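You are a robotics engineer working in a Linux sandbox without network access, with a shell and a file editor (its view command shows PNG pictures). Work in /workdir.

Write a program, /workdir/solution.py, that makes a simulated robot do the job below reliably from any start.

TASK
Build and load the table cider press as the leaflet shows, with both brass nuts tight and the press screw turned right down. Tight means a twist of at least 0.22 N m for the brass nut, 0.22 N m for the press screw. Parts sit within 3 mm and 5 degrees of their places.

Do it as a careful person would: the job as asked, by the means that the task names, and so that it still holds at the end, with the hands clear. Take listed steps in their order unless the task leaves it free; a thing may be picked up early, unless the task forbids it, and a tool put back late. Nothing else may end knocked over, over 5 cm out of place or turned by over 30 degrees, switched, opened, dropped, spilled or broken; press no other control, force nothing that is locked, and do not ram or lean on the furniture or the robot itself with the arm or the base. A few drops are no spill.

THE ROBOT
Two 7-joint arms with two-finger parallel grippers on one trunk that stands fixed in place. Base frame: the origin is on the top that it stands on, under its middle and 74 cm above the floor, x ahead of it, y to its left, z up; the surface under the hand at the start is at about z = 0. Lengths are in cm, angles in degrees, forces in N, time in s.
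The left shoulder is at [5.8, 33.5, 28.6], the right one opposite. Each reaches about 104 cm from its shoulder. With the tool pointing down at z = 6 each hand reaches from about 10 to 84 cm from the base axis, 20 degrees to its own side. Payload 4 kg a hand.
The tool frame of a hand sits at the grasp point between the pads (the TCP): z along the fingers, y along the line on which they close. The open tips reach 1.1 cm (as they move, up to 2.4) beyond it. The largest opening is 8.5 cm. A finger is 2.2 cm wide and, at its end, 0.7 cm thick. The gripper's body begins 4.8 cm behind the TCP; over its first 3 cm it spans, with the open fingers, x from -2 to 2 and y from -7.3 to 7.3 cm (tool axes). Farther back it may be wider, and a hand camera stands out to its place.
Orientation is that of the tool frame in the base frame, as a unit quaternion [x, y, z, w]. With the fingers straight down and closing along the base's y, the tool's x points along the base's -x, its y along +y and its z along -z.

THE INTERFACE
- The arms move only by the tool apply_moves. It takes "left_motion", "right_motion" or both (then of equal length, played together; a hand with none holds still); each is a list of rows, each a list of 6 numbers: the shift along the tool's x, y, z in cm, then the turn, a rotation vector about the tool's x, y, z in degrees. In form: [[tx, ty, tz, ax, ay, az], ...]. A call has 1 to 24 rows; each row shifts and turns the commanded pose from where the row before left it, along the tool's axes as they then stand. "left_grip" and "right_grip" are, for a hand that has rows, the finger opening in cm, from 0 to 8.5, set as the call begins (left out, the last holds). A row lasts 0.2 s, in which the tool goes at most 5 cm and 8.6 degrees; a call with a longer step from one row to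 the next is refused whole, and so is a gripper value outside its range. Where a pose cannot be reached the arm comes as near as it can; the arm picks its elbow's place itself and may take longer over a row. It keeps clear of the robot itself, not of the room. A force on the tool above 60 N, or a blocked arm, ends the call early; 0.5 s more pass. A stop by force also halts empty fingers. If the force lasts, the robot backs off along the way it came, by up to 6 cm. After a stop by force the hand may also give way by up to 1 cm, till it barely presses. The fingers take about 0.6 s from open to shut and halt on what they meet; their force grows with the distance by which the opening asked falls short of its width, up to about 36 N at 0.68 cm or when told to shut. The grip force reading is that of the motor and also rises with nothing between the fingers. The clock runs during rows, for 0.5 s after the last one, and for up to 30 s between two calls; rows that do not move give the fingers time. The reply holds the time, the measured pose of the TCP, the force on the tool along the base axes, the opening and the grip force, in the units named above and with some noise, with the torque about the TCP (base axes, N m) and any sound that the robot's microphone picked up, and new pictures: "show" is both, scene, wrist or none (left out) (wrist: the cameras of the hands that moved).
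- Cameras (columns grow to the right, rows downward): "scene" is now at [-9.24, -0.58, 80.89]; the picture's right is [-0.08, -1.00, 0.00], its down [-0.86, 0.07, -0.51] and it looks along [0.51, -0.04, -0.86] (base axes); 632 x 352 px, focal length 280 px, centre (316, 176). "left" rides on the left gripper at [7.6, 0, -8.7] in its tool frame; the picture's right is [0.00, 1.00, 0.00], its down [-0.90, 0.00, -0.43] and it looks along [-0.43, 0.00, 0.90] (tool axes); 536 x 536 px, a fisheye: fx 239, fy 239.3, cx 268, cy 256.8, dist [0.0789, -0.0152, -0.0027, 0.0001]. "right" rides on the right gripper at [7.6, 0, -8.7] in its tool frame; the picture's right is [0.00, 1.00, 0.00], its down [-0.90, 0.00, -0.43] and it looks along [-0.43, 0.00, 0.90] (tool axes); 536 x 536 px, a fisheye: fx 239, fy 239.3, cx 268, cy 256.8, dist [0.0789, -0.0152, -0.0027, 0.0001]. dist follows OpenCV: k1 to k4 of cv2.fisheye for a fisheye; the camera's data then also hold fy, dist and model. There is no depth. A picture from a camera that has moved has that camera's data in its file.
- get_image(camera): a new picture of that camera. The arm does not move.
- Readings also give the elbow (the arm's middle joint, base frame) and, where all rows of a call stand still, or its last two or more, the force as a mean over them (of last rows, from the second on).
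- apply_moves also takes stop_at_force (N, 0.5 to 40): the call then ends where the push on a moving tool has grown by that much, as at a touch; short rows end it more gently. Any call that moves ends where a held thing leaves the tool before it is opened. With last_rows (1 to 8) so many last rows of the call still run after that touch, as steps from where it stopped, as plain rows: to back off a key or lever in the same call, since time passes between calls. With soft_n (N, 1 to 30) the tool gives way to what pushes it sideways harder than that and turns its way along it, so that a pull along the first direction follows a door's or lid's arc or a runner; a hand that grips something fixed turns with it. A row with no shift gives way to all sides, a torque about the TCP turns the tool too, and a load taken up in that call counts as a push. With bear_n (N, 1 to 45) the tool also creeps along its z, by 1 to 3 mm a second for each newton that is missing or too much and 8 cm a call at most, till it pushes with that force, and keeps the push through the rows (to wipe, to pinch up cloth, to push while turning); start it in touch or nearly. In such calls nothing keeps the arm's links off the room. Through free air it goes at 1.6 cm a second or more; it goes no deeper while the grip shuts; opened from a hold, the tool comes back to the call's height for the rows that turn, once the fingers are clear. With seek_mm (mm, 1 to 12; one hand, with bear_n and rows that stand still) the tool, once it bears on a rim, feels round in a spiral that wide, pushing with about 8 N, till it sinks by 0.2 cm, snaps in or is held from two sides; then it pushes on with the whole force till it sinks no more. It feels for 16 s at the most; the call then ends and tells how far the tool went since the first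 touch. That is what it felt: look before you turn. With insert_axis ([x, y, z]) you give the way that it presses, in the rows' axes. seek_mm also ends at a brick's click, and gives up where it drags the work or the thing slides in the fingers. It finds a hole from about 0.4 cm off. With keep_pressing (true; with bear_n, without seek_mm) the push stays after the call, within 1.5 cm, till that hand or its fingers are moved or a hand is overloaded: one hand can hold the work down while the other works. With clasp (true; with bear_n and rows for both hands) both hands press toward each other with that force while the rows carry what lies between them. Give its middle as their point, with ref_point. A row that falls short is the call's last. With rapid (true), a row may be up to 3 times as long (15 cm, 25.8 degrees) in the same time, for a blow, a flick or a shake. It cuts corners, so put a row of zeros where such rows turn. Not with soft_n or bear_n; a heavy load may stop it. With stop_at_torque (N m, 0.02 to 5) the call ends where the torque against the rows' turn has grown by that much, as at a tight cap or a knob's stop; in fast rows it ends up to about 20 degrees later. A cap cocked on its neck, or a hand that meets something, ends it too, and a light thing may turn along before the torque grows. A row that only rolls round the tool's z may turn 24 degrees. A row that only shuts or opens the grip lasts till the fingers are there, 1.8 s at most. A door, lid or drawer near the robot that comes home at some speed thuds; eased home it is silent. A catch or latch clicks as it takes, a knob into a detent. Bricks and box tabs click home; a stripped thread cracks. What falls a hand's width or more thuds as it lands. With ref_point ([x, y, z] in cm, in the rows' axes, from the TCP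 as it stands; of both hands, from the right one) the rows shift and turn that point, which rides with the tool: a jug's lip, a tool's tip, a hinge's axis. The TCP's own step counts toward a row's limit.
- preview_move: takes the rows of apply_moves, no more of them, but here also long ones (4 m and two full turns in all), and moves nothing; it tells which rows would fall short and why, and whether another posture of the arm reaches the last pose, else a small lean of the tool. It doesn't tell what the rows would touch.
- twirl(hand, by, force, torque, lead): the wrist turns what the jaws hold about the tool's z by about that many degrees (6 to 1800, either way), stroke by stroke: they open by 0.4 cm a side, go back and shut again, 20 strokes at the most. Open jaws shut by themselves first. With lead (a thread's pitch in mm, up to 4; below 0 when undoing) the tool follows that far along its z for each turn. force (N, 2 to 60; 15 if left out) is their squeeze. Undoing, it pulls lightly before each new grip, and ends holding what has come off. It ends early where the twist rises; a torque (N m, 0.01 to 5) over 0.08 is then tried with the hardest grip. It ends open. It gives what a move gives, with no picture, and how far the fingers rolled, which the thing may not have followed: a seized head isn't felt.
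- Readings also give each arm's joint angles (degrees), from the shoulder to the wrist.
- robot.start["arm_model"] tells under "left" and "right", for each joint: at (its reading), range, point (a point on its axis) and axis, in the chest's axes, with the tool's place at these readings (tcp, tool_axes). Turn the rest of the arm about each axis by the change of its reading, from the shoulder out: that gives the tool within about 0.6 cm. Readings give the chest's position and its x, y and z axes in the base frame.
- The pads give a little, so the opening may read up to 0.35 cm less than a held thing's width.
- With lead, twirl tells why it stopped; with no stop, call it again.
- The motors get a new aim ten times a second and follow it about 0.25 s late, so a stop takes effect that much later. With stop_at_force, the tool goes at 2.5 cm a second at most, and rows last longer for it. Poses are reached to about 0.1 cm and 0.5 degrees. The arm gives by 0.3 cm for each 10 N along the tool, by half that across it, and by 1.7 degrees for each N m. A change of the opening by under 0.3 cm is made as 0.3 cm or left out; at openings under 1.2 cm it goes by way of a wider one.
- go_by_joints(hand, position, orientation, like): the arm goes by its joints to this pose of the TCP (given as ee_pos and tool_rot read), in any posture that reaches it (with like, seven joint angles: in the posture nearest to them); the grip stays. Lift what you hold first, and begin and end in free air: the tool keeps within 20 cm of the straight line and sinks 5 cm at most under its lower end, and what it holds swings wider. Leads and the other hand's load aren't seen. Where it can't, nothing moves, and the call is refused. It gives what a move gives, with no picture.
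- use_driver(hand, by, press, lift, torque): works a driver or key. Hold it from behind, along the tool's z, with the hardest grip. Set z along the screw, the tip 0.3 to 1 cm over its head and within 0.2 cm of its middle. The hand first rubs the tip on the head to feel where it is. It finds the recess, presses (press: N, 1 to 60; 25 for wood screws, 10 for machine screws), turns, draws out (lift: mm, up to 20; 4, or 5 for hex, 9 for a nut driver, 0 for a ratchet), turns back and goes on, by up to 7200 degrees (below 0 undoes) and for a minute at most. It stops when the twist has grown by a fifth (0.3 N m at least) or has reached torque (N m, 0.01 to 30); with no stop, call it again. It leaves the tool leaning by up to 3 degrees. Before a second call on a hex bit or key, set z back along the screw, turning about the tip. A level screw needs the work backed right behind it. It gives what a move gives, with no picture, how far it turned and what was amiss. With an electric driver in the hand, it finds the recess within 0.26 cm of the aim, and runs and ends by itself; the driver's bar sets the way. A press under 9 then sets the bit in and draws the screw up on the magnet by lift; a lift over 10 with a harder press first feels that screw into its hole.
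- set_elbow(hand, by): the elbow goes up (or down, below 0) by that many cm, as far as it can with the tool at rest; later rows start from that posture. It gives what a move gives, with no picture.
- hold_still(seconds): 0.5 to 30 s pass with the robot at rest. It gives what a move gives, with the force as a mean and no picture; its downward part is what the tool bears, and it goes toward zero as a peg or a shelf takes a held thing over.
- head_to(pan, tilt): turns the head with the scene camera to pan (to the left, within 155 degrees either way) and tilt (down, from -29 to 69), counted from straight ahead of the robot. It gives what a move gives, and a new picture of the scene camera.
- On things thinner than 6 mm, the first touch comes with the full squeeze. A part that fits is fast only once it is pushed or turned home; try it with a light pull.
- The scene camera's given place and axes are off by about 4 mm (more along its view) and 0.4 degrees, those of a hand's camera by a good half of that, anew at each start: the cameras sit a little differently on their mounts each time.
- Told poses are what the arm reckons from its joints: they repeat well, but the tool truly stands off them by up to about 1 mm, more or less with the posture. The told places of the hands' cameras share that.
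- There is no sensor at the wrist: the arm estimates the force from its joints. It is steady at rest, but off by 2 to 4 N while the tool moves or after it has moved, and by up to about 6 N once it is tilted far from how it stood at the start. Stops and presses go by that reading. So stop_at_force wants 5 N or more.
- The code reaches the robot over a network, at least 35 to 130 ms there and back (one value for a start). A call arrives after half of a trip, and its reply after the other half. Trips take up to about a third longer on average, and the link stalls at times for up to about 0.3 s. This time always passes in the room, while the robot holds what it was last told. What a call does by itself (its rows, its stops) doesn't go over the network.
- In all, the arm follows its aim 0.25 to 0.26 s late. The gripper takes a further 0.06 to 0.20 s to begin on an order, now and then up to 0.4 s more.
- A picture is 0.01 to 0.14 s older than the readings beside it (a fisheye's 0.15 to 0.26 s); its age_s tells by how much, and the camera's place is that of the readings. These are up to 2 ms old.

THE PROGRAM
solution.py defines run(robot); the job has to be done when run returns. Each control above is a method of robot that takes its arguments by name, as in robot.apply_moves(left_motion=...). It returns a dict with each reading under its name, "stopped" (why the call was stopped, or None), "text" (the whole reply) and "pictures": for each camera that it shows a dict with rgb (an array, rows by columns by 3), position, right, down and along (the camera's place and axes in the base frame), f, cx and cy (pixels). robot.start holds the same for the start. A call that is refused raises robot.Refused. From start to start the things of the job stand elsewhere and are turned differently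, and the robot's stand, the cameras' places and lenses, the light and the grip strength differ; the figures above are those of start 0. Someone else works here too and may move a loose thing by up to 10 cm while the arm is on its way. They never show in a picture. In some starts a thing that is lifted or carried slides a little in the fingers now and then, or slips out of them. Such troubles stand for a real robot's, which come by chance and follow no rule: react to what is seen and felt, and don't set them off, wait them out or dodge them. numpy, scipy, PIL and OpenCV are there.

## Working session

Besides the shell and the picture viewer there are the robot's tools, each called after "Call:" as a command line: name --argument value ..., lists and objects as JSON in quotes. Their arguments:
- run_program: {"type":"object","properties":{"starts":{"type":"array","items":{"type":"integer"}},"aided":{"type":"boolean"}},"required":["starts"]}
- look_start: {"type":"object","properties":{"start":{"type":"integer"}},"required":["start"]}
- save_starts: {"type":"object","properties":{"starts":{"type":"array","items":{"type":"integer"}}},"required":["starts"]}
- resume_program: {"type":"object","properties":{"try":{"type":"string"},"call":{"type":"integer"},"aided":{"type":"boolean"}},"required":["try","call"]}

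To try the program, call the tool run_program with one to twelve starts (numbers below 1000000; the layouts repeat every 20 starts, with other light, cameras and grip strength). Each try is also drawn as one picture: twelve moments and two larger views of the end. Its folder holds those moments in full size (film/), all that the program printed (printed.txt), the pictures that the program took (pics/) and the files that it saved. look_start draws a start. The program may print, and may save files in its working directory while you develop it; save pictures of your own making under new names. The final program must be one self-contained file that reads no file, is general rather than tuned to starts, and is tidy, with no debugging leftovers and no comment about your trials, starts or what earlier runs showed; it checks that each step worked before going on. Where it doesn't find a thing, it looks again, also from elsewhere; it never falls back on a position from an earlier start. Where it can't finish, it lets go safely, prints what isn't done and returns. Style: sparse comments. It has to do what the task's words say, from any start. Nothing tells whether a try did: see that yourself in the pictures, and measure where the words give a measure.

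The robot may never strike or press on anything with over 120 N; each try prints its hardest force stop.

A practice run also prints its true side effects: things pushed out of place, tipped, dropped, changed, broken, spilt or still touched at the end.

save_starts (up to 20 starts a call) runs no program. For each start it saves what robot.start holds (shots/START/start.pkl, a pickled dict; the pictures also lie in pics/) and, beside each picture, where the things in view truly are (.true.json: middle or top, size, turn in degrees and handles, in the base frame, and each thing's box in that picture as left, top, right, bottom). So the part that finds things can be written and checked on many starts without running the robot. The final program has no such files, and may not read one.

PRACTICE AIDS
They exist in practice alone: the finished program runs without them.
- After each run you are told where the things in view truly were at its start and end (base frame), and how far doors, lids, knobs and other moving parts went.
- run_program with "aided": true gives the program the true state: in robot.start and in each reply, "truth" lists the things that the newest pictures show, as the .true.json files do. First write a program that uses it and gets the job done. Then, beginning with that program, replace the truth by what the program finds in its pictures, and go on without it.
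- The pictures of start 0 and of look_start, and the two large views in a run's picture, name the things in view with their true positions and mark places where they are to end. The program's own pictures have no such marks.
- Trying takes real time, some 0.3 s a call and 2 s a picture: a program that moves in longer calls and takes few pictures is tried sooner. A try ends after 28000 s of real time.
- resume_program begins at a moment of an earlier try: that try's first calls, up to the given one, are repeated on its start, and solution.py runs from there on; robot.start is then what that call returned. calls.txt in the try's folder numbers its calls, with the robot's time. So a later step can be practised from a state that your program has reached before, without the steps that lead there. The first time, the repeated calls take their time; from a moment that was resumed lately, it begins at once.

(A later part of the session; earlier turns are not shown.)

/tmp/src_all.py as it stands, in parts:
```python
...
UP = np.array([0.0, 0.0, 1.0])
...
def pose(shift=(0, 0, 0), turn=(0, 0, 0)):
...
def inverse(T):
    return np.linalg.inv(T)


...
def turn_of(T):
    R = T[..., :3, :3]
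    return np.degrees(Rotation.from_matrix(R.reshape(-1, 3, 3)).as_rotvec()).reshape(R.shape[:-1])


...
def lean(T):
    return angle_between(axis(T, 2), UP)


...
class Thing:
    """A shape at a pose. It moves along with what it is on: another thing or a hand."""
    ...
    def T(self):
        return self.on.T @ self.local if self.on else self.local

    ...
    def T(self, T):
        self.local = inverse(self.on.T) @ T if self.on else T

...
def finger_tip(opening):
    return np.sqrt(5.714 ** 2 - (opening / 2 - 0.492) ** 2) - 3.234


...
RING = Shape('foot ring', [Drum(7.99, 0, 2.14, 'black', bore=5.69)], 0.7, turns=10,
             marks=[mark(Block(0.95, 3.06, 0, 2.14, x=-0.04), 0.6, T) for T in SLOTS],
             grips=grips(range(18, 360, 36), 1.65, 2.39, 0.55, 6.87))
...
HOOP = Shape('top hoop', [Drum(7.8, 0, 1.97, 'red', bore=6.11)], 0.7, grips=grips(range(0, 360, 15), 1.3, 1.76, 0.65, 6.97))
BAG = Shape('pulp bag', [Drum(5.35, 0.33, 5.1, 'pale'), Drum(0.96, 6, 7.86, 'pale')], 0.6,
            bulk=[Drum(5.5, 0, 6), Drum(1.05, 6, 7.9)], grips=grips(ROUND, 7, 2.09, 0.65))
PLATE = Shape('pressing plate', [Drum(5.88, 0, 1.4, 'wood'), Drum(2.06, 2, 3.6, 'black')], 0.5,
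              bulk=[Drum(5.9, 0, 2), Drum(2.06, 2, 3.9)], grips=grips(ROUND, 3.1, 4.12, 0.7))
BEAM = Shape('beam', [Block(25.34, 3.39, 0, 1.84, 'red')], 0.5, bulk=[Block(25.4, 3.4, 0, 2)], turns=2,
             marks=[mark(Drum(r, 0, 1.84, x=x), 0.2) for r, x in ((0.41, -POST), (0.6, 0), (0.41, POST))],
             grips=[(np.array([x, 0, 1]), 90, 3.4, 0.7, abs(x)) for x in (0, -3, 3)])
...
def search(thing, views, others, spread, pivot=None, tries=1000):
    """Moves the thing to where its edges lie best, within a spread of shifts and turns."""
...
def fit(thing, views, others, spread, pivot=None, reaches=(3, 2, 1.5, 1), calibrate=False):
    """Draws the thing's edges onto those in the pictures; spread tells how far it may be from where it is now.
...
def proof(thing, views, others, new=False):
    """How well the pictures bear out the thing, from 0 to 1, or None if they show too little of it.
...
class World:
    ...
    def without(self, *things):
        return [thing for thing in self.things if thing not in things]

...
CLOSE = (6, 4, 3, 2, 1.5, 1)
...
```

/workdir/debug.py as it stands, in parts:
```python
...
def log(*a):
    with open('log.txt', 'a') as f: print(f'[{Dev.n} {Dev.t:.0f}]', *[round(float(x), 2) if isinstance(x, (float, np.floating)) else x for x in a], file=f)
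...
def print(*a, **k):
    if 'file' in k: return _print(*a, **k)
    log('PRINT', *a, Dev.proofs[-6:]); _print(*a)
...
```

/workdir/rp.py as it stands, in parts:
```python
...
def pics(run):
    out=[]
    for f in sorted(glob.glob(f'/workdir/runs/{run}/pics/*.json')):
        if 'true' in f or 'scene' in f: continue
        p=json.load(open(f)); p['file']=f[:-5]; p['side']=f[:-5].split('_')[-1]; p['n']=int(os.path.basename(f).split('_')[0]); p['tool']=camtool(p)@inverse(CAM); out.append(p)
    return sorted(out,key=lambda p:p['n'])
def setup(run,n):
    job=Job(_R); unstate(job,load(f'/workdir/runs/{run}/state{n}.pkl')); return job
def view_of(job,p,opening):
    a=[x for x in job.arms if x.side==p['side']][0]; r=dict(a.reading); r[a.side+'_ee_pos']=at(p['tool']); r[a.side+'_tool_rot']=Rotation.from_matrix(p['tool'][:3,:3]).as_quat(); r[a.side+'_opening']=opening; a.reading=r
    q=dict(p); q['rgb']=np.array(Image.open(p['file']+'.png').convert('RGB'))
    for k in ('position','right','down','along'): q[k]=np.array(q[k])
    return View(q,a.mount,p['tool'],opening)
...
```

```bash
cd /workdir && grep -n "joint\|body\|PRINT\|plan\|set_elbow" runs/016_start69/log.txt | cut -c1-300 | sed -n 20,90p; grep -c "joint\|body" runs/016_start*/log.txt
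```

```text
76:[119 252]    call set_elbow {'by': 20} [47.49 29.68  9.04] F [-1.9, -0.5, 0.7] T [0.43, 0.11, 0.21] o 3.0 j7 135.6  []
83:[131 274]  plan left 8.11 [34.6 28.8  6.2] w 0.92 tilt 0.0 0.0 to [36.39 -6.94  8.6 ] 
84:[133 279] PRINT Trying again: a press screw has moved [('stave', 0.75), ('stave', 0.9), ('screw', 0.0)]
85:[139 287]    call set_elbow {'by': 20} [45.41 19.83 22.37] F [-1.2, -0.5, -0.3] T [0.1, -0.13, -0.1] o 4.81 j7 88.1  ['left hand out of reach, approached as far as the arm can: row 1']
86:[142 291]    call set_elbow {'by': 20} [50.76 29.67 22.29] F [-0.7, -2.3, 0.5] T [0.38, -0.07, -0.04] o 4.77 j7 75.0  ['left hand out of reach, approached as far as the arm can: row 1']
89:[143 292]  plan left 8.1 [ 36.05 -17.69   6.2 ] w 3 tilt 0.0 0.0 to [45.92 -1.94  8.6 ] 
90:[144 298]    call apply_moves {} [45.85  3.45 21.27] F [0.0, -1.2, 0.1] T [0.24, 0.23, -0.03] o 4.77 j7 47.8  ['left hand out of reach, approached as far as the arm can: row 8 (row 8: joint 1 at its end (1 is at the shoulder); short by 4.4 cm and 6.0 degrees)']
91:[145 298]    call set_elbow {'by': 20} [45.85  3.5  21.28] F [-0.3, -1.1, 0.1] T [0.25, 0.18, -0.06] o 4.77 j7 47.8  ['left hand out of reach, approached as far as the arm can: row 1']
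92:[146 299]    call apply_moves {} [45.85  3.4  21.28] F [0.0, -0.5, 0.7] T [0.09, 0.26, 0.03] o 4.81 j7 46.2  ['left hand out of reach, approached as far as the arm can: row 1 (row 1: joint 1 at its end (1 is at the shoulder); short by 0.8 cm and 1.0 degrees)']
93:[146 299] PRINT Trying again: the hand falls short of a pose [('screw', 0.07), ('screw', 0.25), ('screw', 0.12), ('screw', 0.1), ('screw', 0.14), ('screw', 0.09)]
95:[146 299]  plan left 8.35 [34.68 28.76  6.2 ] w 3 tilt 0.0 0.0 to [48.86 -4.81  8.6 ] 
96:[148 306]    call set_elbow {'by': 20} [27.8  28.05 20.66] F [-0.7, -2.0, 1.1] T [0.23, -0.09, -0.11] o 4.77 j7 -22.8  ['left hand out of reach, approached as far as the arm can: row 1']
98:[149 307]  plan left 8.19 [34.68 28.76  6.2 ] w 3 tilt 0.0 0.0 to [48.86 -4.81  8.6 ] 
106:[166 336]  plan left 9.09 [ 36.05 -17.69   6.2 ] w 0.92 tilt 0.0 0.0 to [ 37.12 -11.21   8.6 ] 
108:[168 340]  plan left 8.9 [ 36.02 -17.75   6.2 ] w 0.92 tilt 0.0 0.0 to [ 37.12 -11.21   8.6 ] 
116:[185 366]  plan left 9.03 [25.21 22.93  6.2 ] w 0.92 tilt 12.0 12.0 to [45.84 -1.97  8.6 ] 
118:[187 371]  plan left 9.0 [25.21 22.96  6.2 ] w 0.92 tilt 12.0 12.0 to [45.84 -1.97  8.6 ] 
126:[204 399]  plan right 10.02 [18.05 27.26  6.2 ] w 0.92 tilt 0.0 0.0 to [41.82 -1.49  8.6 ] 
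128:[207 409]  plan right 8.69 [18.12 27.2   6.2 ] w 0.92 tilt 0.0 0.0 to [41.82 -1.49  8.6 ] 
131:[215 423]    call set_elbow {'by': 20} [41.78 -1.51 25.79] F [2.1, 1.0, -4.0] T [0.0, 0.44, 0.02] o 0.88 j7 -39.8  ['right hand out of reach, approached as far as the arm can: row 1']
137:[223 436]  plan right 9.22 [12.85 18.59  6.2 ] w 0.92 tilt 12.0 12.0 to [36.3  -7.19  8.6 ] 
139:[225 440]  plan right 9.13 [12.93 18.59  6.2 ] w 0.92 tilt 12.0 12.0 to [36.3  -7.19  8.6 ] 
147:[242 469]  plan right 10.84 [ 5.28 16.35  6.2 ] w 0.92 tilt 24.0 24.0 to [49.43 -9.07  8.6 ] 
149:[244 473]  plan right 10.83 [ 5.22 16.3   6.2 ] w 0.92 tilt 24.0 24.0 to [49.43 -9.07  8.6 ] 
157:[262 503]  plan
158:[264 507]    call set_elbow {'by': 20} [ 59.27 -16.07  21.35] F [0.9, 0.4, -3.1] T [0.1, 0.24, -0.04] o 2.69 j7 94.8  ['right hand out of reach, approached as far as the arm can: row 1']
159:[281 534]    call set_elbow {'by': 20} [11.13 12.17 21.28] F [2.0, -0.7, -2.3] T [0.28, 0.4, -0.05] o 2.69 j7 61.2  ['right hand out of reach, approached as far as the arm can: row 1']
161:[301 569] PRINT Trying again: no way to take the stave [('screw', 0.01), ('screw', 0.03), ('screw', 0.26), ('screw', 0.2), ('screw', 0.11), ('screw', 0.09)]
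163:[301 569]  plan
164:[330 635]    call set_elbow {'by': 20} [ 45.24 -30.97  21.28] F [0.0, -1.5, -2.7] T [0.43, 0.07, 0.05] o 2.69 j7 13.3  ['right hand out of reach, approached as far as the arm can: row 1']
165:[337 644]    call set_elbow {'by': 20} [ 58.97 -39.94  21.33] F [1.4, 1.3, -3.3] T [-0.06, 0.36, 0.0] o 2.69 j7 -10.3  ['right hand out of reach, approached as far as the arm can: row 1']
167:[340 649] PRINT Trying again: no way to take the stave [('screw', 0.25), ('screw', 0.15), ('screw', 0.11), ('screw', 0.27), ('screw', 0.22), ('screw', 0.09)]
169:[340 649]  plan
170:[346 671]    call set_elbow {'by': 20} [ 60.99 -42.44  21.33] F [1.1, 1.1, -3.5] T [-0.05, 0.3, -0.11] o 2.69 j7 -72.5  ['right hand out of reach, approached as far as the arm can: row 1']
172:[380 731] PRINT Trying again: no way to take the stave [('screw', 0.07), ('screw', 0.12), ('screw', 0.19), ('screw', 0.12), ('screw', 0.09), ('screw', 0.12)]
174:[380 731]  plan
175:[390 759]    call set_elbow {'by': 20} [23.94 42.34 21.24] F [-2.3, -1.0, 1.0] T [0.17, -0.21, -0.21] o 2.69 j7 109.5  ['left hand out of reach, approached as far as the arm can: row 1']
176:[405 786]    call set_elbow {'by': 20} [29.89 52.91 37.74] F [-1.2, -0.5, 1.3] T [0.14, -0.21, -0.09] o 2.69 j7 -7.8  ['left hand out of reach, approached as far as the arm can: row 1']
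177:[420 816]    call set_elbow {'by': 20} [17.99 18.45 20.87] F [1.1, 0.0, -3.2] T [0.23, 0.34, -0.02] o 2.69 j7 61.1  ['right hand out of reach, approached as far as the arm can: row 1']
179:[421 817] PRINT Trying again: no way to take the stave [('screw', 0.08), ('screw', 0.36), ('screw', 0.37), ('screw', 0.22), ('screw', 0.21), ('screw', 0.15)]
181:[421 817]  plan
182:[449 879]    call set_elbow {'by': 20} [ 54.2  -34.74  21.27] F [0.4, -0.1, -1.7] T [0.15, 0.21, 0.08] o 2.69 j7 -81.3  ['right hand out of reach, approached as far as the arm can: row 1']
184:[459 900] PRINT Trying again: no way to take the stave [('screw', 0.16), ('screw', 0.16), ('screw', 0.19), ('screw', 0.14), ('screw', 0.19), ('screw', 0.17)]
186:[459 900]  plan
187:[463 920]    call set_elbow {'by': 20} [26.37 33.58 21.34] F [0.0, -1.0, 0.6] T [0.24, 0.14, -0.16] o 2.69 j7 107.9  ['left hand out of reach, approached as far as the arm can: row 1']
188:[466 924]    call set_elbow {'by': 20} [35.24 47.31 21.23] F [-0.1, -2.0, 0.8] T [0.25, 0.18, -0.08] o 2.69 j7 129.1  ['left hand out of reach, approached as far as the arm can: row 1']
189:[469 928]    call set_elbow {'by': 20} [51.82 33.62 21.33] F [-1.5, -1.1, -1.3] T [0.34, -0.02, 0.05] o 2.69 j7 131.4  ['left hand out of reach, approached as far as the arm can: row 1']
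190:[478 942]    call set_elbow {'by': 20} [44.18  8.07 21.36] F [-0.3, -1.1, 1.2] T [0.19, 0.01, 0.02] o 2.69 j7 39.1  ['left hand out of reach, approached as far as the arm can: row 1']
191:[489 962]    call set_elbow {'by': 20} [29.8  53.02 37.54] F [-0.1, 0.1, -1.0] T [-0.09, 0.23, -0.21] o 2.69 j7 -5.9  ['left hand out of reach, approached as far as the arm can: row 1']
193:[501 979] PRINT Trying again: no way to take the stave [('screw', 0.14), ('screw', 0.17), ('screw', 0.22), ('screw', 0.16), ('screw', 0.17), ('screw', 0.19)]
195:[501 979]  plan
196:[513 1012]    call set_elbow {'by': 20} [10.71 10.38 21.38] F [1.3, -0.9, -3.4] T [0.16, 0.29, 0.05] o 2.69 j7 56.8  ['right hand out of reach, approached as far as the arm can: row 1']
197:[539 1054]    call set_elbow {'by': 20} [23.07 35.85 21.4 ] F [-1.1, 0.8, -1.1] T [-0.05, -0.13, -0.18] o 2.69 j7 -29.0  ['left hand out of reach, approached as far as the arm can: row 1']
199:[540 1055] PRINT Trying again: no way to take the stave [('screw', 0.07), ('screw', 0.08), ('screw', 0.19), ('screw', 0.19), ('screw', 0.15), ('screw', 0.14)]
201:[540 1055]  plan
202:[558 1103]    call set_elbow {'by': 20} [21.62 42.31 21.29] F [0.7, -1.4, 1.1] T [0.37, 0.35, 0.13] o 2.69 j7 -6.2  ['left hand out of reach, approached as far as the arm can: row 1']
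204:[578 1139] PRINT Trying again: no way to take the stave [('screw', 0.22), ('screw', 0.21), ('screw', 0.26), ('screw', 0.23), ('screw', 0.17), ('screw', 0.16)]
206:[578 1139]  plan
208:[616 1219] PRINT Trying again: no way to take the stave [('screw', 0.04), ('screw', 0.08), ('screw', 0.17), ('screw', 0.19), ('screw', 0.17), ('screw', 0.18)]
210:[616 1219]  plan
212:[653 1291] PRINT Stopping: no way to take the stave [('screw', 0.12), ('screw', 0.31), ('screw', 0.21), ('screw', 0.3), ('screw', 0.22), ('screw', 0.19)]
213:[654 1306] PRINT Not done: stave, 9 of 10 in place [('screw', 0.12), ('screw', 0.31), ('screw', 0.21), ('screw', 0.3), ('screw', 0.22), ('screw', 0.19)]
214:[654 1306] PRINT Not done: top hoop, 0 of 1 in place [('screw', 0.12), ('screw', 0.31), ('screw', 0.21), ('screw', 0.3), ('screw', 0.22), ('screw', 0.19)]
215:[654 1306] PRINT Not done: pulp bag, 0 of 1 in place [('screw', 0.12), ('screw', 0.31), ('screw', 0.21), ('screw', 0.3), ('screw', 0.22), ('screw', 0.19)]
216:[654 1306] PRINT Not done: pressing plate, 0 of 1 in place [('screw', 0.12), ('screw', 0.31), ('screw', 0.21), ('screw', 0.3), ('screw', 0.22), ('screw', 0.19)]
217:[654 1306] PRINT Not done: beam, 0 of 1 in place [('screw', 0.12), ('screw', 0.31), ('screw', 0.21), ('screw', 0.3), ('screw', 0.22), ('screw', 0.19)]
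218:[654 1306] PRINT Not done: washer, 0 of 2 in place [('screw', 0.12), ('screw', 0.31), ('screw', 0.21), ('screw', 0.3), ('screw', 0.22), ('screw', 0.19)]
219:[654 1306] PRINT Not done: brass nut, 0 of 2 in place [('screw', 0.12), ('screw', 0.31), ('screw', 0.21), ('screw', 0.3), ('screw', 0.22), ('screw', 0.19)]
220:[654 1306] PRINT Not done: press screw, 0 of 1 in place [('screw', 0.12), ('screw', 0.31), ('screw', 0.21), ('screw', 0.3), ('screw', 0.22), ('screw', 0.19)]
runs/016_start57/log.txt:0
runs/016_start59/log.txt:0
runs/016_start60/log.txt:0
runs/016_start61/log.txt:0
runs/016_start62/log.txt:0
runs/016_start63/log.txt:0
runs/016_start64/log.txt:0
runs/016_start66/log.txt:0
runs/016_start67/log.txt:0
runs/016_start68/log.txt:0
runs/016_start69/log.txt:4
runs/016_start70/log.txt:0
```

```bash
cd /workdir && for r in runs/015* runs/016*; do grep -B3 -A2 "slipped" $r/log.txt | cut -c1-260 | sed "s#^#${r: -2} #"; done | grep -v "REVIEW\|confirm\|BRING" | head -90
```

```text
44 [48 129]  picked 2.39
44 [49 131]    call apply_moves {} [ 63.31 -30.71  20.42] F [0.5, 0.1, -0.7] T [-0.06, 0.03, -0.15] o 0.0 j7 60.7 stopped in row 5 (right hand): the held thing left the tool; the comma []
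44 [49 131] PRINT Trying again: the foot ring slipped out [(' ring', 0.86)]
57 [295 538]  plan right 4.34 [ 86.65 -27.93   1.96] w 1.76 tilt 24.0 31.14 to [42.8  -8.01 12.98] 
57 [301 548]    call apply_moves {} [ 84.16 -34.4    8.42] F [0.7, 2.1, 0.9] T [-0.07, 0.06, -0.19] o 0.0 j7 -19.7 stopped in row 5 (right hand): the held thing left the tool; the comma []
57 [301 548] PRINT Trying again: the top hoop slipped out [(' hoop', 0.9), (' hoop', 0.89)]
59 [220 442]  picked 0.88
59 [221 445]    call apply_moves {} [37.37 17.78 27.59] F [0.2, -0.5, 1.1] T [-0.05, -0.07, -0.06] o 0.0 j7 41.9 stopped in row 13 (right hand): the held thing left the tool; the comm ['heard: thud']
59 [221 445] PRINT Trying again: the stave slipped out [('stave', 0.8), ('stave', 0.67)]
59 --
59 [360 707]  picked 2.99
59 [361 709]    call apply_moves {} [ 64.82 -25.89  25.28] F [-1.8, 0.1, 1.8] T [-0.09, -0.23, -0.42] o 0.0 j7 108.3 stopped in row 7 (right hand): the held thing left the tool; the comma ['heard: thud']
59 [361 709] PRINT Trying again: the stave slipped out [('stave', 0.7)]
59 [363 715]    call set_elbow {'by': 20} [ 57.26 -23.17  22.37] F [-0.1, -1.1, 0.1] T [0.09, -0.12, -0.02] o 0.0 j7 -60.1  ['right hand out of reach, approached as far as the arm can: row 1']
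61 [87 190]  picked 3.01
61 [88 193]    call apply_moves {} [45.15 16.89 24.19] F [-0.5, -0.7, -0.1] T [0.26, -0.18, 0.06] o 0.0 j7 31.3 stopped in row 10 (right hand): the held thing left the tool; the comm ['heard: thud']
61 [88 193] PRINT Trying again: the stave slipped out [('stave', 0.8), ('stave', 0.73), ('stave', 0.83), ('stave', 0.82)]
61 --
61 [194 370]  picked 0.87
61 [195 373]    call apply_moves {} [29.65 15.26 24.62] F [0.8, 0.5, 1.0] T [0.14, -0.01, 0.07] o 0.0 j7 -95.1 stopped in row 11 (right hand): the held thing left the tool; the comm ['heard: thud']
61 [195 373] PRINT Trying again: the stave slipped out [('stave', 0.85), ('stave', 0.85)]
61 --
61 [513 1334]  plan right 0.94 [46.34 23.    5.83] w 5.56 tilt 0.0 0.0 to [49.86 -1.2  19.63] 
61 [519 1343]    call apply_moves {} [46.36 22.98 14.98] F [-0.8, -1.5, -0.7] T [0.36, -0.08, 0.01] o 0.0 j7 -82.5 stopped in row 5 (right hand): the held thing left the tool; the comma []
61 [519 1343] PRINT Trying again: the press screw slipped out [('screw', 0.71)]
62 [260 503]  picked 0.92
62 [261 506]    call apply_moves {} [17.37 -0.26 24.68] F [-1.8, 1.5, 0.7] T [-0.37, -0.28, -0.18] o 0.0 j7 -127.6 stopped in row 13 (right hand): the held thing left the tool; the comm ['heard: thud']
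62 [261 506] PRINT Trying again: the stave slipped out [('stave', 0.81)]
70 [409 788]  plan left 2.2 [41.24 33.43  2.07] w 2.93 tilt 12.0 12.0 to [57.74 -8.69 20.77] 
70 [415 798]    call apply_moves {} [41.45 33.7   8.44] F [-1.2, -0.5, 0.7] T [0.0, -0.18, 0.13] o 0.0 j7 -30.1 stopped in row 5 (left hand): the held thing left the tool; the comman []
70 [415 798] PRINT Trying again: the brass nut slipped out [('s nut', 0.82), ('screw', 0.66)]
```

```bash
cd /workdir && cat y4.py; OMP_NUM_THREADS=1 python3 y4.py 2>&1 | cut -c1-250 | head -80; cat y1.py; cat y2.py; cat s6.py
```

```text
import glob,re,numpy as np
np.set_printoptions(precision=2,suppress=True)
for want in ['foot ring','top hoop','pulp bag','pressing plate','beam']:
  print(want)
  for f in sorted(glob.glob('runs/01[56]_*/log.txt')):
    L=[l.rstrip() for l in open(f) if 'set_elbow' not in l]
    kind=None
    for l in L:
        if 'BRING' in l: kind=l.split('BRING ')[1]
        if ' plan ' in l: plan=l
        if ' seated' in l and kind==want:
            m=re.search(r'plan (\w+).* w ([\d.]+) tilt ([\d.]+) ([\d.]+) to \[(.*?)\]',plan)
            off=np.array(re.search(r'seated \[(.*?)\]',l).group(1).split(),float)
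            e=re.search(r'err \[(.*?)\]',l); e=np.array(e.group(1).split(),float) if e else None
            print('  ',f[5:16],m.group(1)[0],m.group(4),'off',off[:2],round(np.hypot(*off[:2]),2),'err',e)
foot ring
   015_start36 r 0.0 off [ 0.03 -0.04] 0.05 err [-0.09 -0.05 -0.03]
   015_start37 r 0.0 off [ 0.02 -0.03] 0.04 err [-0.01 -0.01 -0.03]
   015_start38 r 0.0 off [0.03 0.03] 0.04 err [-0.01  0.01 -0.03]
   015_start39 r 0.0 off [ 0.1  -0.02] 0.1 err [ 0.05 -0.04 -0.03]
   015_start41 r 0.0 off [ 0.03 -0.01] 0.03 err [ 0.06 -0.08 -0.03]
   015_start44 r 0.0 off [-0.09 -0.02] 0.09 err [-0.09 -0.01 -0.03]
   015_start45 r 0.0 off [-0.09  0.  ] 0.09 err [-0.07 -0.   -0.03]
   016_start57 r 0.0 off [0.06 0.08] 0.1 err [ 0.06 -0.03 -0.03]
   016_start59 r 0.0 off [-0.03 -0.07] 0.08 err [-0.05  0.07 -0.03]
   016_start60 r 0.0 off [-0.01 -0.06] 0.06 err [ 0.   -0.01 -0.03]
   016_start61 r 0.0 off [ 0.05 -0.04] 0.06 err [ 0.05 -0.06 -0.03]
   016_start62 r 0.0 off [0.08 0.01] 0.08 err [ 0.07  0.08 -0.03]
   016_start63 r 0.0 off [ 0.02 -0.12] 0.12 err [-0.03 -0.06 -0.03]
   016_start64 r 0.0 off [0.07 0.03] 0.08 err [ 0.05 -0.06 -0.03]
   016_start66 r 0.0 off [-0.03  0.05] 0.06 err [-0.07 -0.04 -0.03]
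   016_start67 r 0.0 off [ 0.02 -0.03] 0.04 err [ 0.06 -0.08 -0.03]
   016_start68 r 0.0 off [0.06 0.01] 0.06 err [-0.05 -0.03 -0.03]
   016_start69 r 0.0 off [ 0.06 -0.05] 0.08 err [ 0.06 -0.06 -0.03]
   016_start70 r 0.0 off [ 0.1  -0.07] 0.12 err [ 0.08 -0.04 -0.03]
top hoop
   015_start36 r 0.0 off [0.08 0.08] 0.11 err [ 0.   -0.11 -0.01]
   015_start38 r 12.0 off [-0.11  0.04] 0.12 err [-0.1   0.04 -0.02]
   015_start45 r 0.0 off [-0.02 -0.08] 0.08 err [-0.12  0.03 -0.02]
   016_start57 r 30.43 off [-0.23  0.02] 0.23 err [-0.04  0.02 -0.02]
   016_start59 r 24.0 off [ 0.13 -0.01] 0.13 err [ 0.04  0.1  -0.02]
   016_start60 r 0.0 off [ 0.02 -0.02] 0.03 err [-0.03 -0.01 -0.01]
   016_start61 r 24.0 off [-0.23 -0.05] 0.24 err [-0.02 -0.   -0.02]
   016_start62 r 0.13 off [0.12 0.05] 0.13 err [ 0.03  0.1  -0.02]
   016_start63 r 0.0 off [0.03 0.  ] 0.03 err [-0.07  0.   -0.02]
   016_start64 r 0.0 off [-0.09 -0.08] 0.12 err [-0.03 -0.07 -0.01]
   016_start66 r 0.0 off [ 0.15 -0.05] 0.16 err [-0.03  0.02 -0.01]
   016_start67 r 0.29 off [ 0.1  -0.02] 0.1 err [ 0.04 -0.03 -0.01]
   016_start68 r 0.0 off [-0.06  0.13] 0.14 err [-0.06  0.07 -0.01]
   016_start70 r 42.36 off [-0.21  0.12] 0.24 err [ 0.03  0.   -0.01]
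pulp bag
   015_start36 r 0.0 off [ 0.03 -0.03] 0.04 err [-0.14 -0.06  0.  ]
   015_start38 r 12.0 off [0.1  0.02] 0.1 err [-0.08 -0.01  0.  ]
   015_start45 r 0.0 off [ 0.09 -0.02] 0.09 err [-0.12 -0.03 -0.  ]
   016_start57 r 0.0 off [ 0.07 -0.05] 0.09 err [-0.03 -0.04  0.  ]
   016_start59 r 12.0 off [ 0.05 -0.04] 0.06 err [-0.11 -0.01  0.  ]
   016_start60 r 0.0 off [-0.   -0.05] 0.05 err [ 0.   -0.02  0.  ]
   016_start61 r 12.0 off [-0.05  0.03] 0.06 err [ 0.01 -0.07 -0.  ]
   016_start62 r 0.0 off [ 0.03 -0.01] 0.03 err [ 0.    0.16 -0.  ]
   016_start63 r 0.0 off [ 0.03 -0.05] 0.06 err [-0.1  -0.09  0.  ]
   016_start64 r 0.0 off [ 0.02 -0.02] 0.03 err [ 0.   -0.02  0.  ]
   016_start66 r 0.0 off [-0.02  0.03] 0.04 err [-0.01 -0.01  0.  ]
   016_start67 r 0.0 off [-0.01  0.  ] 0.01 err [ 0.1  -0.05 -0.  ]
   016_start68 r 0.0 off [0.12 0.08] 0.14 err [0.08 0.05 0.  ]
   016_start70 r 12.0 off [ 0.08 -0.04] 0.09 err [ 0.05 -0.05  0.  ]
pressing plate
   015_start36 r 0.0 off [-0.02  0.06] 0.06 err [-0.06 -0.01  0.  ]
   015_start38 r 0.0 off [0.17 0.04] 0.17 err [-0.06 -0.01 -0.  ]
   015_start45 r 0.0 off [ 0.06 -0.04] 0.07 err [-0.03 -0.03 -0.  ]
   016_start57 r 0.0 off [ 0.02 -0.12] 0.12 err [ 0.  0. -0.]
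   016_start59 r 0.0 off [0.07 0.13] 0.15 err [-0.05  0.12 -0.  ]
   016_start60 r 0.0 off [ 0.01 -0.04] 0.04 err [-0.02 -0.09  0.  ]
   016_start61 r 12.0 off [0.02 0.02] 0.03 err [ 0.   -0.05 -0.  ]
   016_start62 r 0.0 off [0.07 0.06] 0.09 err [ 0.07  0.14 -0.  ]
   016_start63 r 0.0 off [-0.05 -0.03] 0.06 err [ 0.04 -0.05  0.  ]
   016_start64 r 10.31 off [0.03 0.02] 0.04 err [-0.05 -0.07  0.  ]
   016_start66 r 0.0 off [-0.02 -0.02] 0.03 err [-0.04 -0.03  0.  ]
   016_start67 r 9.72 off [-0.02  0.01] 0.02 err [ 0.12 -0.06  0.  ]
   016_start68 r 0.0 off [0.11 0.02] 0.11 err [-0.02 -0.05  0.  ]
   016_start70 r 0.0 off [ 0.02 -0.04] 0.04 err [ 0.06 -0.1   0.  ]
beam
   015_start36 r 0.0 off [-0.05  0.07] 0.09 err [-0.02 -0.    0.  ]
   015_start38 r 0.0 off [ 0.16 -0.08] 0.18 err [-0.01 -0.    0.  ]
   015_start45 r 0.3 off [0.05 0.07] 0.09 err [-0.08  0.09 -0.  ]
   016_start57 r 0.0 off [ 0.05 -0.07] 0.09 err [ 0.04 -0.01  0.  ]
   016_start59 l 0.0 off [0.02 0.02] 0.03 err [-0.03 -0.1   0.  ]
   016_start60 r 0.0 off [ 0.04 -0.1 ] 0.11 err [-0. -0.  0.]
   016_start61 l 0.0 off [ 0.01 -0.18] 0.18 err [-0.06 -0.1  -0.  ]
   016_start62 r 0.0 off [0.05 0.04] 0.06 err [ 0.03  0.16 -0.  ]
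   016_start63 r 0.0 off [ 0.04 -0.03] 0.05 err [-0.09 -0.01  0.  ]
   016_start64 r 0.0 off [ 0.05 -0.05] 0.07 err [-0.02 -0.02  0.  ]
   016_start66 r 0.0 off [-0.09  0.02] 0.09 err [-0.06  0.01  0.  ]
   016_start67 r 0.0 off [0.02 0.01] 0.02 err [ 0.02 -0.11  0.  ]
   016_start68 r 0.0 off [0.   0.01] 0.01 err [0.01 0.03 0.  ]
   016_start70 l 0.0 off [ 0.09 -0.07] 0.11 err [0.07 0.09 0.  ]
from rp import *
run='016_start69'
job=setup(run,262); W=job.world
st=W.loose(STAVE)[0]; print(st.T, st.trust)
P=pics(run); ims=[]
V=[view_of(job,p,8.5) for p in P if p['n']>300][:40]
V=best_views(V,st.middle,3)
for v in V:
    im=overlay(v,[st],3,(st.middle,600))
    ims.append(im)
from PIL import Image
sc=np.array(Image.open(f'runs/{run}/pics/000_scene.png').convert('RGB'))[200:350,240:390]
ims.append(cv2.resize(sc,(600,600),interpolation=cv2.INTER_CUBIC))
save('a',grid(ims,2))
pl=job.planner
for g in pl.grasps(st):
    T=g.tool()
    e=[a.posture(T)[1] for a in job.arms]; e2=[a.effort(T,HOVER)[0] for a in job.arms]
    line=raised(T,RISES); gap=pl.obstacles(job.arms[0],st).gaps(line,hand_spheres(g.width+.9,g.width)).min()
    if axis(T,1)[0]>0: print(at(T),axis(T,2),g.width,np.array(e),np.array(e2),round(gap,2))
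from rp import *
run='016_start66'
job=setup(run,403); W=job.world
P=pics(run); ims=[]
c=np.array([42.7,26.5,1.5])
V2=[view_of(job,p,8.5) for p in P if p['n']>480]
for VV in V2[:18],V2[18:36],V2[36:54]:
    W.things=W.without(*W.loose(NUT)); t0=time.time()
    for v in VV: v.explain(W.things)
    L=likely_poses(NUT,NUT.rests[1],0,VV,WORKSPACE)
    print([(i,carry(T,NUT.middle[None])[0],round(float(bearing(axis(T,2))))) for i,T in enumerate(L) if length(at(T)-c)<3], W.floor(c[None]))
    T=moved(spin(129)@NUT.rests[1],c)@pose(-NUT.middle); t=Thing(NUT,T)
    print(W.floors_under(t), W.locate(t,VV), t.middle, bearing(axis(t.T,2)), lean(t.T),t.flat)
    t=Thing(NUT,T)
    print(W.locate(t,VV,True), t.middle, bearing(axis(t.T,2)), lean(t.T),t.flat, [round(proof(t,[v],W.things) or 0,2) for v in best_views(VV,c)], [np.mean(v.tints(t,Solids(W.things+[t]))[0]).round(2) for v in best_views(VV,c)])
    for v in best_views(VV,c,4): ims.append(overlay(v,[t],8,(c,300)))
save('a',grid(ims,4))
from dev import *
import sys
for k in map(int,sys.argv[1:]):
    W,V,S,T,C=restore(k); t0=time.time()
    W.things=[t for t in W.things if t.shape in (TABLE,MAST,COLUMN,BASE,MAT)]
    W.fence_leaflet(V,WORKSPACE)
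    for shape in RING, HOOP, BAG, PLATE, BEAM, RACK, STAVE, HOLDER, NUT, WASHER, SCREW: W.find(shape,V,WORKSPACE)
    bad=[t['name']+str(t['centre']) for t in T if min(length(x.middle-t['centre']) for x in W.things if isinstance(x.shape,Shape))>.5]
    print(k,round(time.time()-t0),'missing',[s.name for s in W.missing(FIXTURES+PARTS)],len(W.all(STAVE)),'BAD' if bad else '',bad,*[f'{t.shape.name} {t.middle.round(1)} {t.trust:.2f} {"" if t.flat else round(float(lean(t.T)))};' for t in W.things if isinstance(t.shape,Shape) and (t.trust<.5 or t.shape is SCREW or (not t.flat and t.shape not in (HOOP,PLATE)))],flush=True)
    pickle.dump((pickle.load(open(f'/tmp/w{k}.pkl','rb'))[0],[(t.shape.name if isinstance(t.shape,Shape) else t.shape.bulk,t.T,t.flat,t.trust) for t in W.things if t.shape not in (TABLE,MAST,COLUMN,STICK)]),open(f'/tmp/w{k}.pkl','wb'))
```

```bash
cd /workdir && cat > z2.py <<'EOF'
from rp import *
import re,sys
for want,shape in (('foot ring',RING),('top hoop',HOOP),('pressing plate',PLATE),('beam',BEAM),('pulp bag',BAG)):
  print(want)
  for run in sorted(os.path.basename(d) for d in glob.glob('runs/016_*')):
    L=open(f'runs/{run}/log.txt').read().split('\n'); P={p['n']:p for p in pics(run)}; kind=None
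    for l in L:
        if 'BRING' in l: kind=l.split('BRING ')[1]
        if kind!=want or not l.startswith('['): continue
        n=int(l[1:].split()[0])
        if ' picked' in l: st=n; op=float(l.split()[-1]); sight=None
        if ' sight' in l and sight is None: sight=n
        if ' seated' in l:
            off=np.array(re.search(r'seated \[(.*?)\]',l).group(1).split(),float)
            job=setup(run,st); v=view_of(job,P[sight],op); arm=job.arm; ld=arm.load; others=job.world.without(ld)
            pivot=arm.T@pose((finger_tip(arm.width)-.8)*UP); out=[]
            for sp in [0.08,0.05,0.08,0.3,0.5,0.3],[.05,.03,.05,1,1,2]:
                g=Thing(shape,ld.T); fit(g,[v],others,sp,pivot,CLOSE); out+=[g.middle-ld.middle,turn_of(g.T@inverse(ld.T)),round(proof(g,[v],others) or 0,2)]
            print(run[-2:],round(float(180-lean(arm.T))),'off',off[:2],'p0',round(proof(ld,[v],others) or 0,2),*out)
EOF
OMP_NUM_THREADS=1 python3 z2.py
```

```text
foot ring
57 0 off [0.06 0.08] p0 0.07 [-0.03 -0.    0.  ] [ 0.01 -0.02  0.05] 0.07 [-0.04  0.    0.  ] [ 0.03 -0.36  0.4 ] 0.08Traceback (most recent call last):
  File "/workdir/z2.py", line 15, in <module>
    job=setup(run,st); v=view_of(job,P[sight],op); arm=job.arm; ld=arm.load; others=job.world.without(ld)
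                                     ~^^^^^^^
KeyError: 46
```

```bash
cd /workdir && ls runs/016_start59/pics | grep png | head -30 | tr '\n' ' '; grep -n "sight\|confirm\|seated" runs/016_start59/log.txt | head -5; cat y3.py | head -30
```

```text
000_left.png 000_right.png 000_scene.png 004_right.png 007_right.png 011_right.png 015_left.png 018_left.png 020_left.png 023_left.png 026_left.png 028_left.png 031_left.png 033_left.png 036_left.png 040_right.png 043_right.png 045_right.png 048_right.png 051_right.png 053_right.png 061_right.png 064_right.png 071_right.png 074_right.png 076_right.png 084_right.png 087_right.png 095_right.png 098_right.png 30:[38 109]  confirm [ 0.04 -0.02  0.  ] [(' ring', 0.84)] err [-0.11  0.11 -0.03] lean 0.0/0
32:[40 112]  confirm [ 0.02 -0.    0.  ] [(' ring', 0.85)] err [-0.09  0.11 -0.03] lean 0.0/0
34:[46 126]  sight hold [-0. -0.  0.] [ 0. -0.  0.] seat [-0.11  0.15  0.  ] [0.88, 0.84, 0.3, 0.22, 0.18, 0.72] err [-0.06  0.2   0.03] lean 0.3/0
35:[49 130]  sight hold [ 0. -0. -0.] [0. 0. 0.] seat [0.04 0.01 0.  ] [0.91, 0.88, 0.28, 0.17, 0.19, 0.67] err [-0.1   0.14 -0.04] lean 0.1/0
37:[55 137]  seated [-0.03 -0.07  0.  ] [(' ring', 0.92)] err [-0.05  0.07 -0.03] lean 0.0/0
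import glob,re
for f in sorted(glob.glob('runs/01[56]_*/log.txt')):
    L=[l.rstrip() for l in open(f) if 'set_elbow' not in l]
    cur=None;kind=None
    for l in L:
        if 'BRING' in l: kind=l.split('BRING ')[1]
        if ' plan ' in l: plan=l
        if ' picked' in l: cur=dict(plan=plan,s=[],seek=0,kind=kind,n=l.split()[0])
        if cur:
            if 'sight' in l: cur['s'].append(re.search(r'seat \[(.*?)\]',l).group(1).split()[:2])
            if 'seek_mm' in l: cur['seek']+=1
            if ' seated' in l or 'PRINT' in l:
                m=re.search(r'plan (\w+).* w ([\d.]+) tilt ([\d.]+) ([\d.]+)',cur['plan'])
                if m and (float(m.group(4))>28 or len(cur['s'])>2):
                    print(f[5:16],cur['n'],cur['kind'],m.groups(),'SPOT' if 'SPOT' in cur['plan'] else '',len(cur['s']),'seek',cur['seek'],' '.join(','.join(s) for s in cur['s']),'|',l.split('] ',1)[1][:50])
                cur=None
```

```bash
cd /workdir && cat runs/016_start59/pics/048_right.json; echo; sed -n 36,56p runs/016_start59/calls.txt; grep -n "^\[\(3[0-9]\|4[0-9]\|5[0-9]\) " runs/016_start59/log.txt | cut -c1-120
```

```text
{"position": [69.02, -8.27, 37.88], "right": [0.4988, -0.8667, 0.0017], "down": [-0.7827, -0.4497, 0.4303], "along": [-0.3722, -0.2159, -0.9027], "f": 239.0, "cx": 268.0, "cy": 256.8, "fy": 239.3, "dist": [0.0789, -0.0152, -0.0027, 0.0001], "model": "fisheye", "age_s": 0.231}
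36 75.7 s apply_moves
37 107.7 s apply_moves
38 108.7 s apply_moves
39 111.5 s apply_moves
40 112.5 s apply_moves
41 114.8 s apply_moves
42 116.1 s apply_moves
43 117.8 s apply_moves
44 119.4 s apply_moves
45 125.0 s apply_moves
46 126.0 s apply_moves
47 127.0 s apply_moves
48 128.8 s apply_moves
49 129.7 s apply_moves
50 130.9 s apply_moves
51 131.9 s apply_moves
52 133.7 s apply_moves
53 134.7 s apply_moves
54 136.2 s apply_moves
55 137.2 s apply_moves
56 141.6 s apply_moves
2:[36 76] SURVEY [array([ 0.19,  0.04, -0.26,  0.07, -0.04, -0.04]), array([ 0.16, -0.07, -0.07, -0.07,  0.01, -0.01])] 
28:[36 76] BRING foot ring
29:[36 76]  plan right 1.69 [ 64.25 -20.36   2.27] w 2.39 tilt 0.0 0.0 to [49.85 -1.12  4.67] 
30:[38 109]  confirm [ 0.04 -0.02  0.  ] [(' ring', 0.84)] err [-0.11  0.11 -0.03] lean 0.0/0
31:[38 109]  plan right 1.59 [ 64.29 -20.39   2.27] w 2.39 tilt 0.0 0.0 to [49.85 -1.12  4.67] 
32:[40 112]  confirm [ 0.02 -0.    0.  ] [(' ring', 0.85)] err [-0.09  0.11 -0.03] lean 0.0/0
33:[44 119]  picked 2.4
34:[46 126]  sight hold [-0. -0.  0.] [ 0. -0.  0.] seat [-0.11  0.15  0.  ] [0.88, 0.84, 0.3, 0.22, 0.18, 0.72] err [-0
35:[49 130]  sight hold [ 0. -0. -0.] [0. 0. 0.] seat [0.04 0.01 0.  ] [0.91, 0.88, 0.28, 0.17, 0.19, 0.67] err [-0.1   
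36:[52 134]  release at [ 0.01 -0.06  0.45] F [-2.0, -0.9, -0.6]
37:[55 137]  seated [-0.03 -0.07  0.  ] [(' ring', 0.92)] err [-0.05  0.07 -0.03] lean 0.0/0
38:[55 137] BRING stave
39:[55 137]  plan right 8.57 [29.5  17.26  6.2 ] w 3 tilt 0.0 0.0 to [54.56 -5.62  8.6 ] 
40:[57 143]  confirm [-0.13  0.13 -0.  ] [('stave', 0.95), ('stave', 0.88), ('stave', 0.79), ('stave', 0.83), ('stave', 
41:[57 143]  plan right 8.41 [29.37 17.39  6.2 ] w 3 tilt 0.0 0.0 to [54.56 -5.62  8.6 ] 
42:[59 146]  confirm [-0.04  0.05 -0.  ] [('stave', 0.77), ('stave', 0.88), ('stave', 0.79), ('stave', 0.83), ('stave', 
```

```bash
cd /workdir && cat >> rp.py <<'EOF'
def by_call(run):
    """pictures by call number"""
    C=[l.split() for l in open(f'/workdir/runs/{run}/calls.txt')]; P={p['n']:p for p in pics(run)}; out={}; k=0
    for c in C:
        k+=3 if c[-1]=='set_elbow' else 1
        if k in P: out[int(c[0])]=P[k]
    return out
EOF
sed -i "s/P={p\['n'\]:p for p in pics(run)}; kind/P=by_call(run); kind/" z2.py; sed -i "s/            job=setup(run,st); v=/            if sight not in P: print(run,'nopic',sight,sorted(P,key=lambda k:abs(k-sight))[:3]); continue\n            job=setup(run,st); v=/" z2.py; OMP_NUM_THREADS=1 python3 z2.py
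```

```text
foot ring
57 0 off [0.06 0.08] p0 0.09 [0.05 0.11 0.01] [ 0.09  0.01 -0.14] 0.1 [ 0.13  0.25 -0.01] [-0.1  -0.04 -2.25] 0.11
59 0 off [-0.03 -0.07] p0 0.09 [-0.01  0.   -0.02] [-0.04 -0.04  0.05] 0.09 [-0.01 -0.01 -0.03] [-0.16 -0.16  0.16] 0.09
60 0 off [-0.01 -0.06] p0 0.08 [-0.04 -0.02  0.02] [0.04 0.03 0.07] 0.09 [-0.03 -0.02 -0.  ] [-0.01  0.02  0.28] 0.09
61 0 off [ 0.05 -0.04] p0 0.04 [-0.01 -0.    0.02] [0.03 0.04 0.01] 0.04 [ 0.01  0.01 -0.05] [-0.16 -0.38 -0.12] 0.04
62 0 off [0.08 0.01] p0 0.1 [ 0.02 -0.05 -0.1 ] [-0.2  -0.17  0.01] 0.13 [-0.   -0.05 -0.11] [-0.78 -0.51  0.32] 0.13
016_start63 nopic 51 [49, 47, 57]
64 0 off [0.07 0.03] p0 0.05 [ 0.06  0.02 -0.03] [-0.09  0.03 -0.11] 0.09 [ 0.07  0.04 -0.  ] [-0.02 -0.03 -0.64] 0.07
66 0 off [-0.03  0.05] p0 0.03 [ 0.    0.   -0.02] [ 0.   -0.03  0.01] 0.03 [-0.06 -0.12 -0.01] [ 0.31 -0.19  1.24] 0.03
016_start67 nopic 49 [50, 47, 52]
016_start68 nopic 48 [47, 49, 44]
016_start69 nopic 54 [56, 59, 47]
016_start70 nopic 48 [47, 50, 44]
top hoop
016_start57 nopic 320 [321, 318, 327]
59 0 off [ 0.13 -0.01] p0 0.02 [0.07 0.01 0.02] [ 0.05 -0.08 -0.11] 0.06 [0.08 0.   0.03] [ 0.19 -0.03 -0.63] 0.06
016_start60 nopic 274 [278, 269, 280]
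61 0 off [-0.23 -0.05] p0 0 [-0.  0.  0.] [-0. -0.  0.] 0 [-0.  0.  0.] [-0. -0.  0.] 0
016_start62 nopic 322 [323, 320, 318]
016_start63 nopic 290 [291, 284, 281]
016_start64 nopic 300 [301, 298, 308]
016_start66 nopic 278 [281, 274, 284]
67 37 off [ 0.1  -0.02] p0 0.03 [-0.01 -0.   -0.03] [ 0.03  0.04 -0.01] 0.03 [-0.05 -0.12 -0.  ] [-0.03  0.06 -1.04] 0.04
016_start68 nopic 294 [295, 298, 287]
016_start70 nopic 279 [281, 276, 274]
pressing plate
016_start57 nopic 360 [359, 356, 365]
59 12 off [0.07 0.13] p0 0.03 [-0.01 -0.01 -0.  ] [-0.01  0.01 -0.  ] 0.03 [-0. -0. -0.] [ 0.   -0.04 -0.  ] 0.03
60 0 off [ 0.01 -0.04] p0 0.02 [-0.01  0.01  0.  ] [ 0.01 -0.   -0.  ] 0.02 [-0.    0.01  0.  ] [ 0.06 -0.04 -0.  ] 0.02
016_start61 nopic 357 [356, 353, 362]
016_start62 nopic 362 [364, 366, 357]
016_start63 nopic 330 [327, 333, 325]
64 0 off [0.03 0.02] p0 0.0 [-0.01  0.    0.  ] [0.01 0.01 0.  ] 0.0 [-0. -0. -0.] [-0.    0.01  0.01] 0.0
66 0 off [-0.02 -0.02] p0 0.08 [-0.01  0.01  0.  ] [0.02 0.02 0.  ] 0.08 [-0.01  0.01  0.  ] [ 0.1   0.14 -0.  ] 0.08
67 0 off [-0.02  0.01] p0 0.03 [ 0.    0.01 -0.  ] [ 0.01 -0.01 -0.  ] 0.04 [ 0.    0.01 -0.  ] [ 0.13 -0.06 -0.08] 0.04
016_start68 nopic 334 [335, 337, 329]
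016_start70 nopic 319 [318, 321, 316]
beam
57 0 off [ 0.05 -0.07] p0 0.03 [ 0.02  0.   -0.01] [0.03 0.01 0.04] 0.04 [ 0.02  0.   -0.01] [ 0.12 -0.    0.37] 0.03
016_start59 nopic 605 [604, 606, 608]
016_start60 nopic 333 [334, 331, 325]
016_start61 nopic 377 [376, 373, 383]
016_start62 nopic 381 [377, 385, 387]
016_start63 nopic 349 [348, 346, 344]
64 0 off [ 0.05 -0.05] p0 0.04 [ 0.   -0.02  0.  ] [ 0.01 -0.   -0.05] 0.05 [-0.   -0.04  0.  ] [-0.02 -0.04 -0.74] 0.05
016_start66 nopic 337 [336, 338, 340]
67 0 off [0.02 0.01] p0 0.05 [-0.02  0.03  0.01] [-0.03 -0.08 -0.02] 0.06 [0.   0.01 0.01] [-0.12 -0.11 -0.04] 0.04
016_start68 nopic 353 [356, 349, 358]
016_start70 nopic 339 [338, 340, 342]
pulp bag
016_start57 nopic 339 [338, 340, 342]
016_start59 nopic 564 [565, 562, 567]
016_start60 nopic 293 [292, 289, 299]
016_start61 nopic 336 [335, 341, 328]
016_start62 nopic 341 [342, 339, 344]
016_start63 nopic 309 [307, 305, 314]
016_start64 nopic 319 [320, 317, 323]
016_start66 nopic 297 [296, 298, 291]
67 30 off [-0.01  0.  ] p0 0.04 [-0.01  0.01  0.  ] [-0.   -0.01  0.  ] 0.04 [0. 0. 0.] [-0.   -0.08  0.02] 0.04
016_start68 nopic 313 [314, 316, 318]
70 36 off [ 0.08 -0.04] p0 0.03 [-0.    0.01  0.01] [ 0.01 -0.01  0.01] 0.02 [0.01 0.01 0.01] [ 0.14 -0.12 -0.01] 0.02
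```

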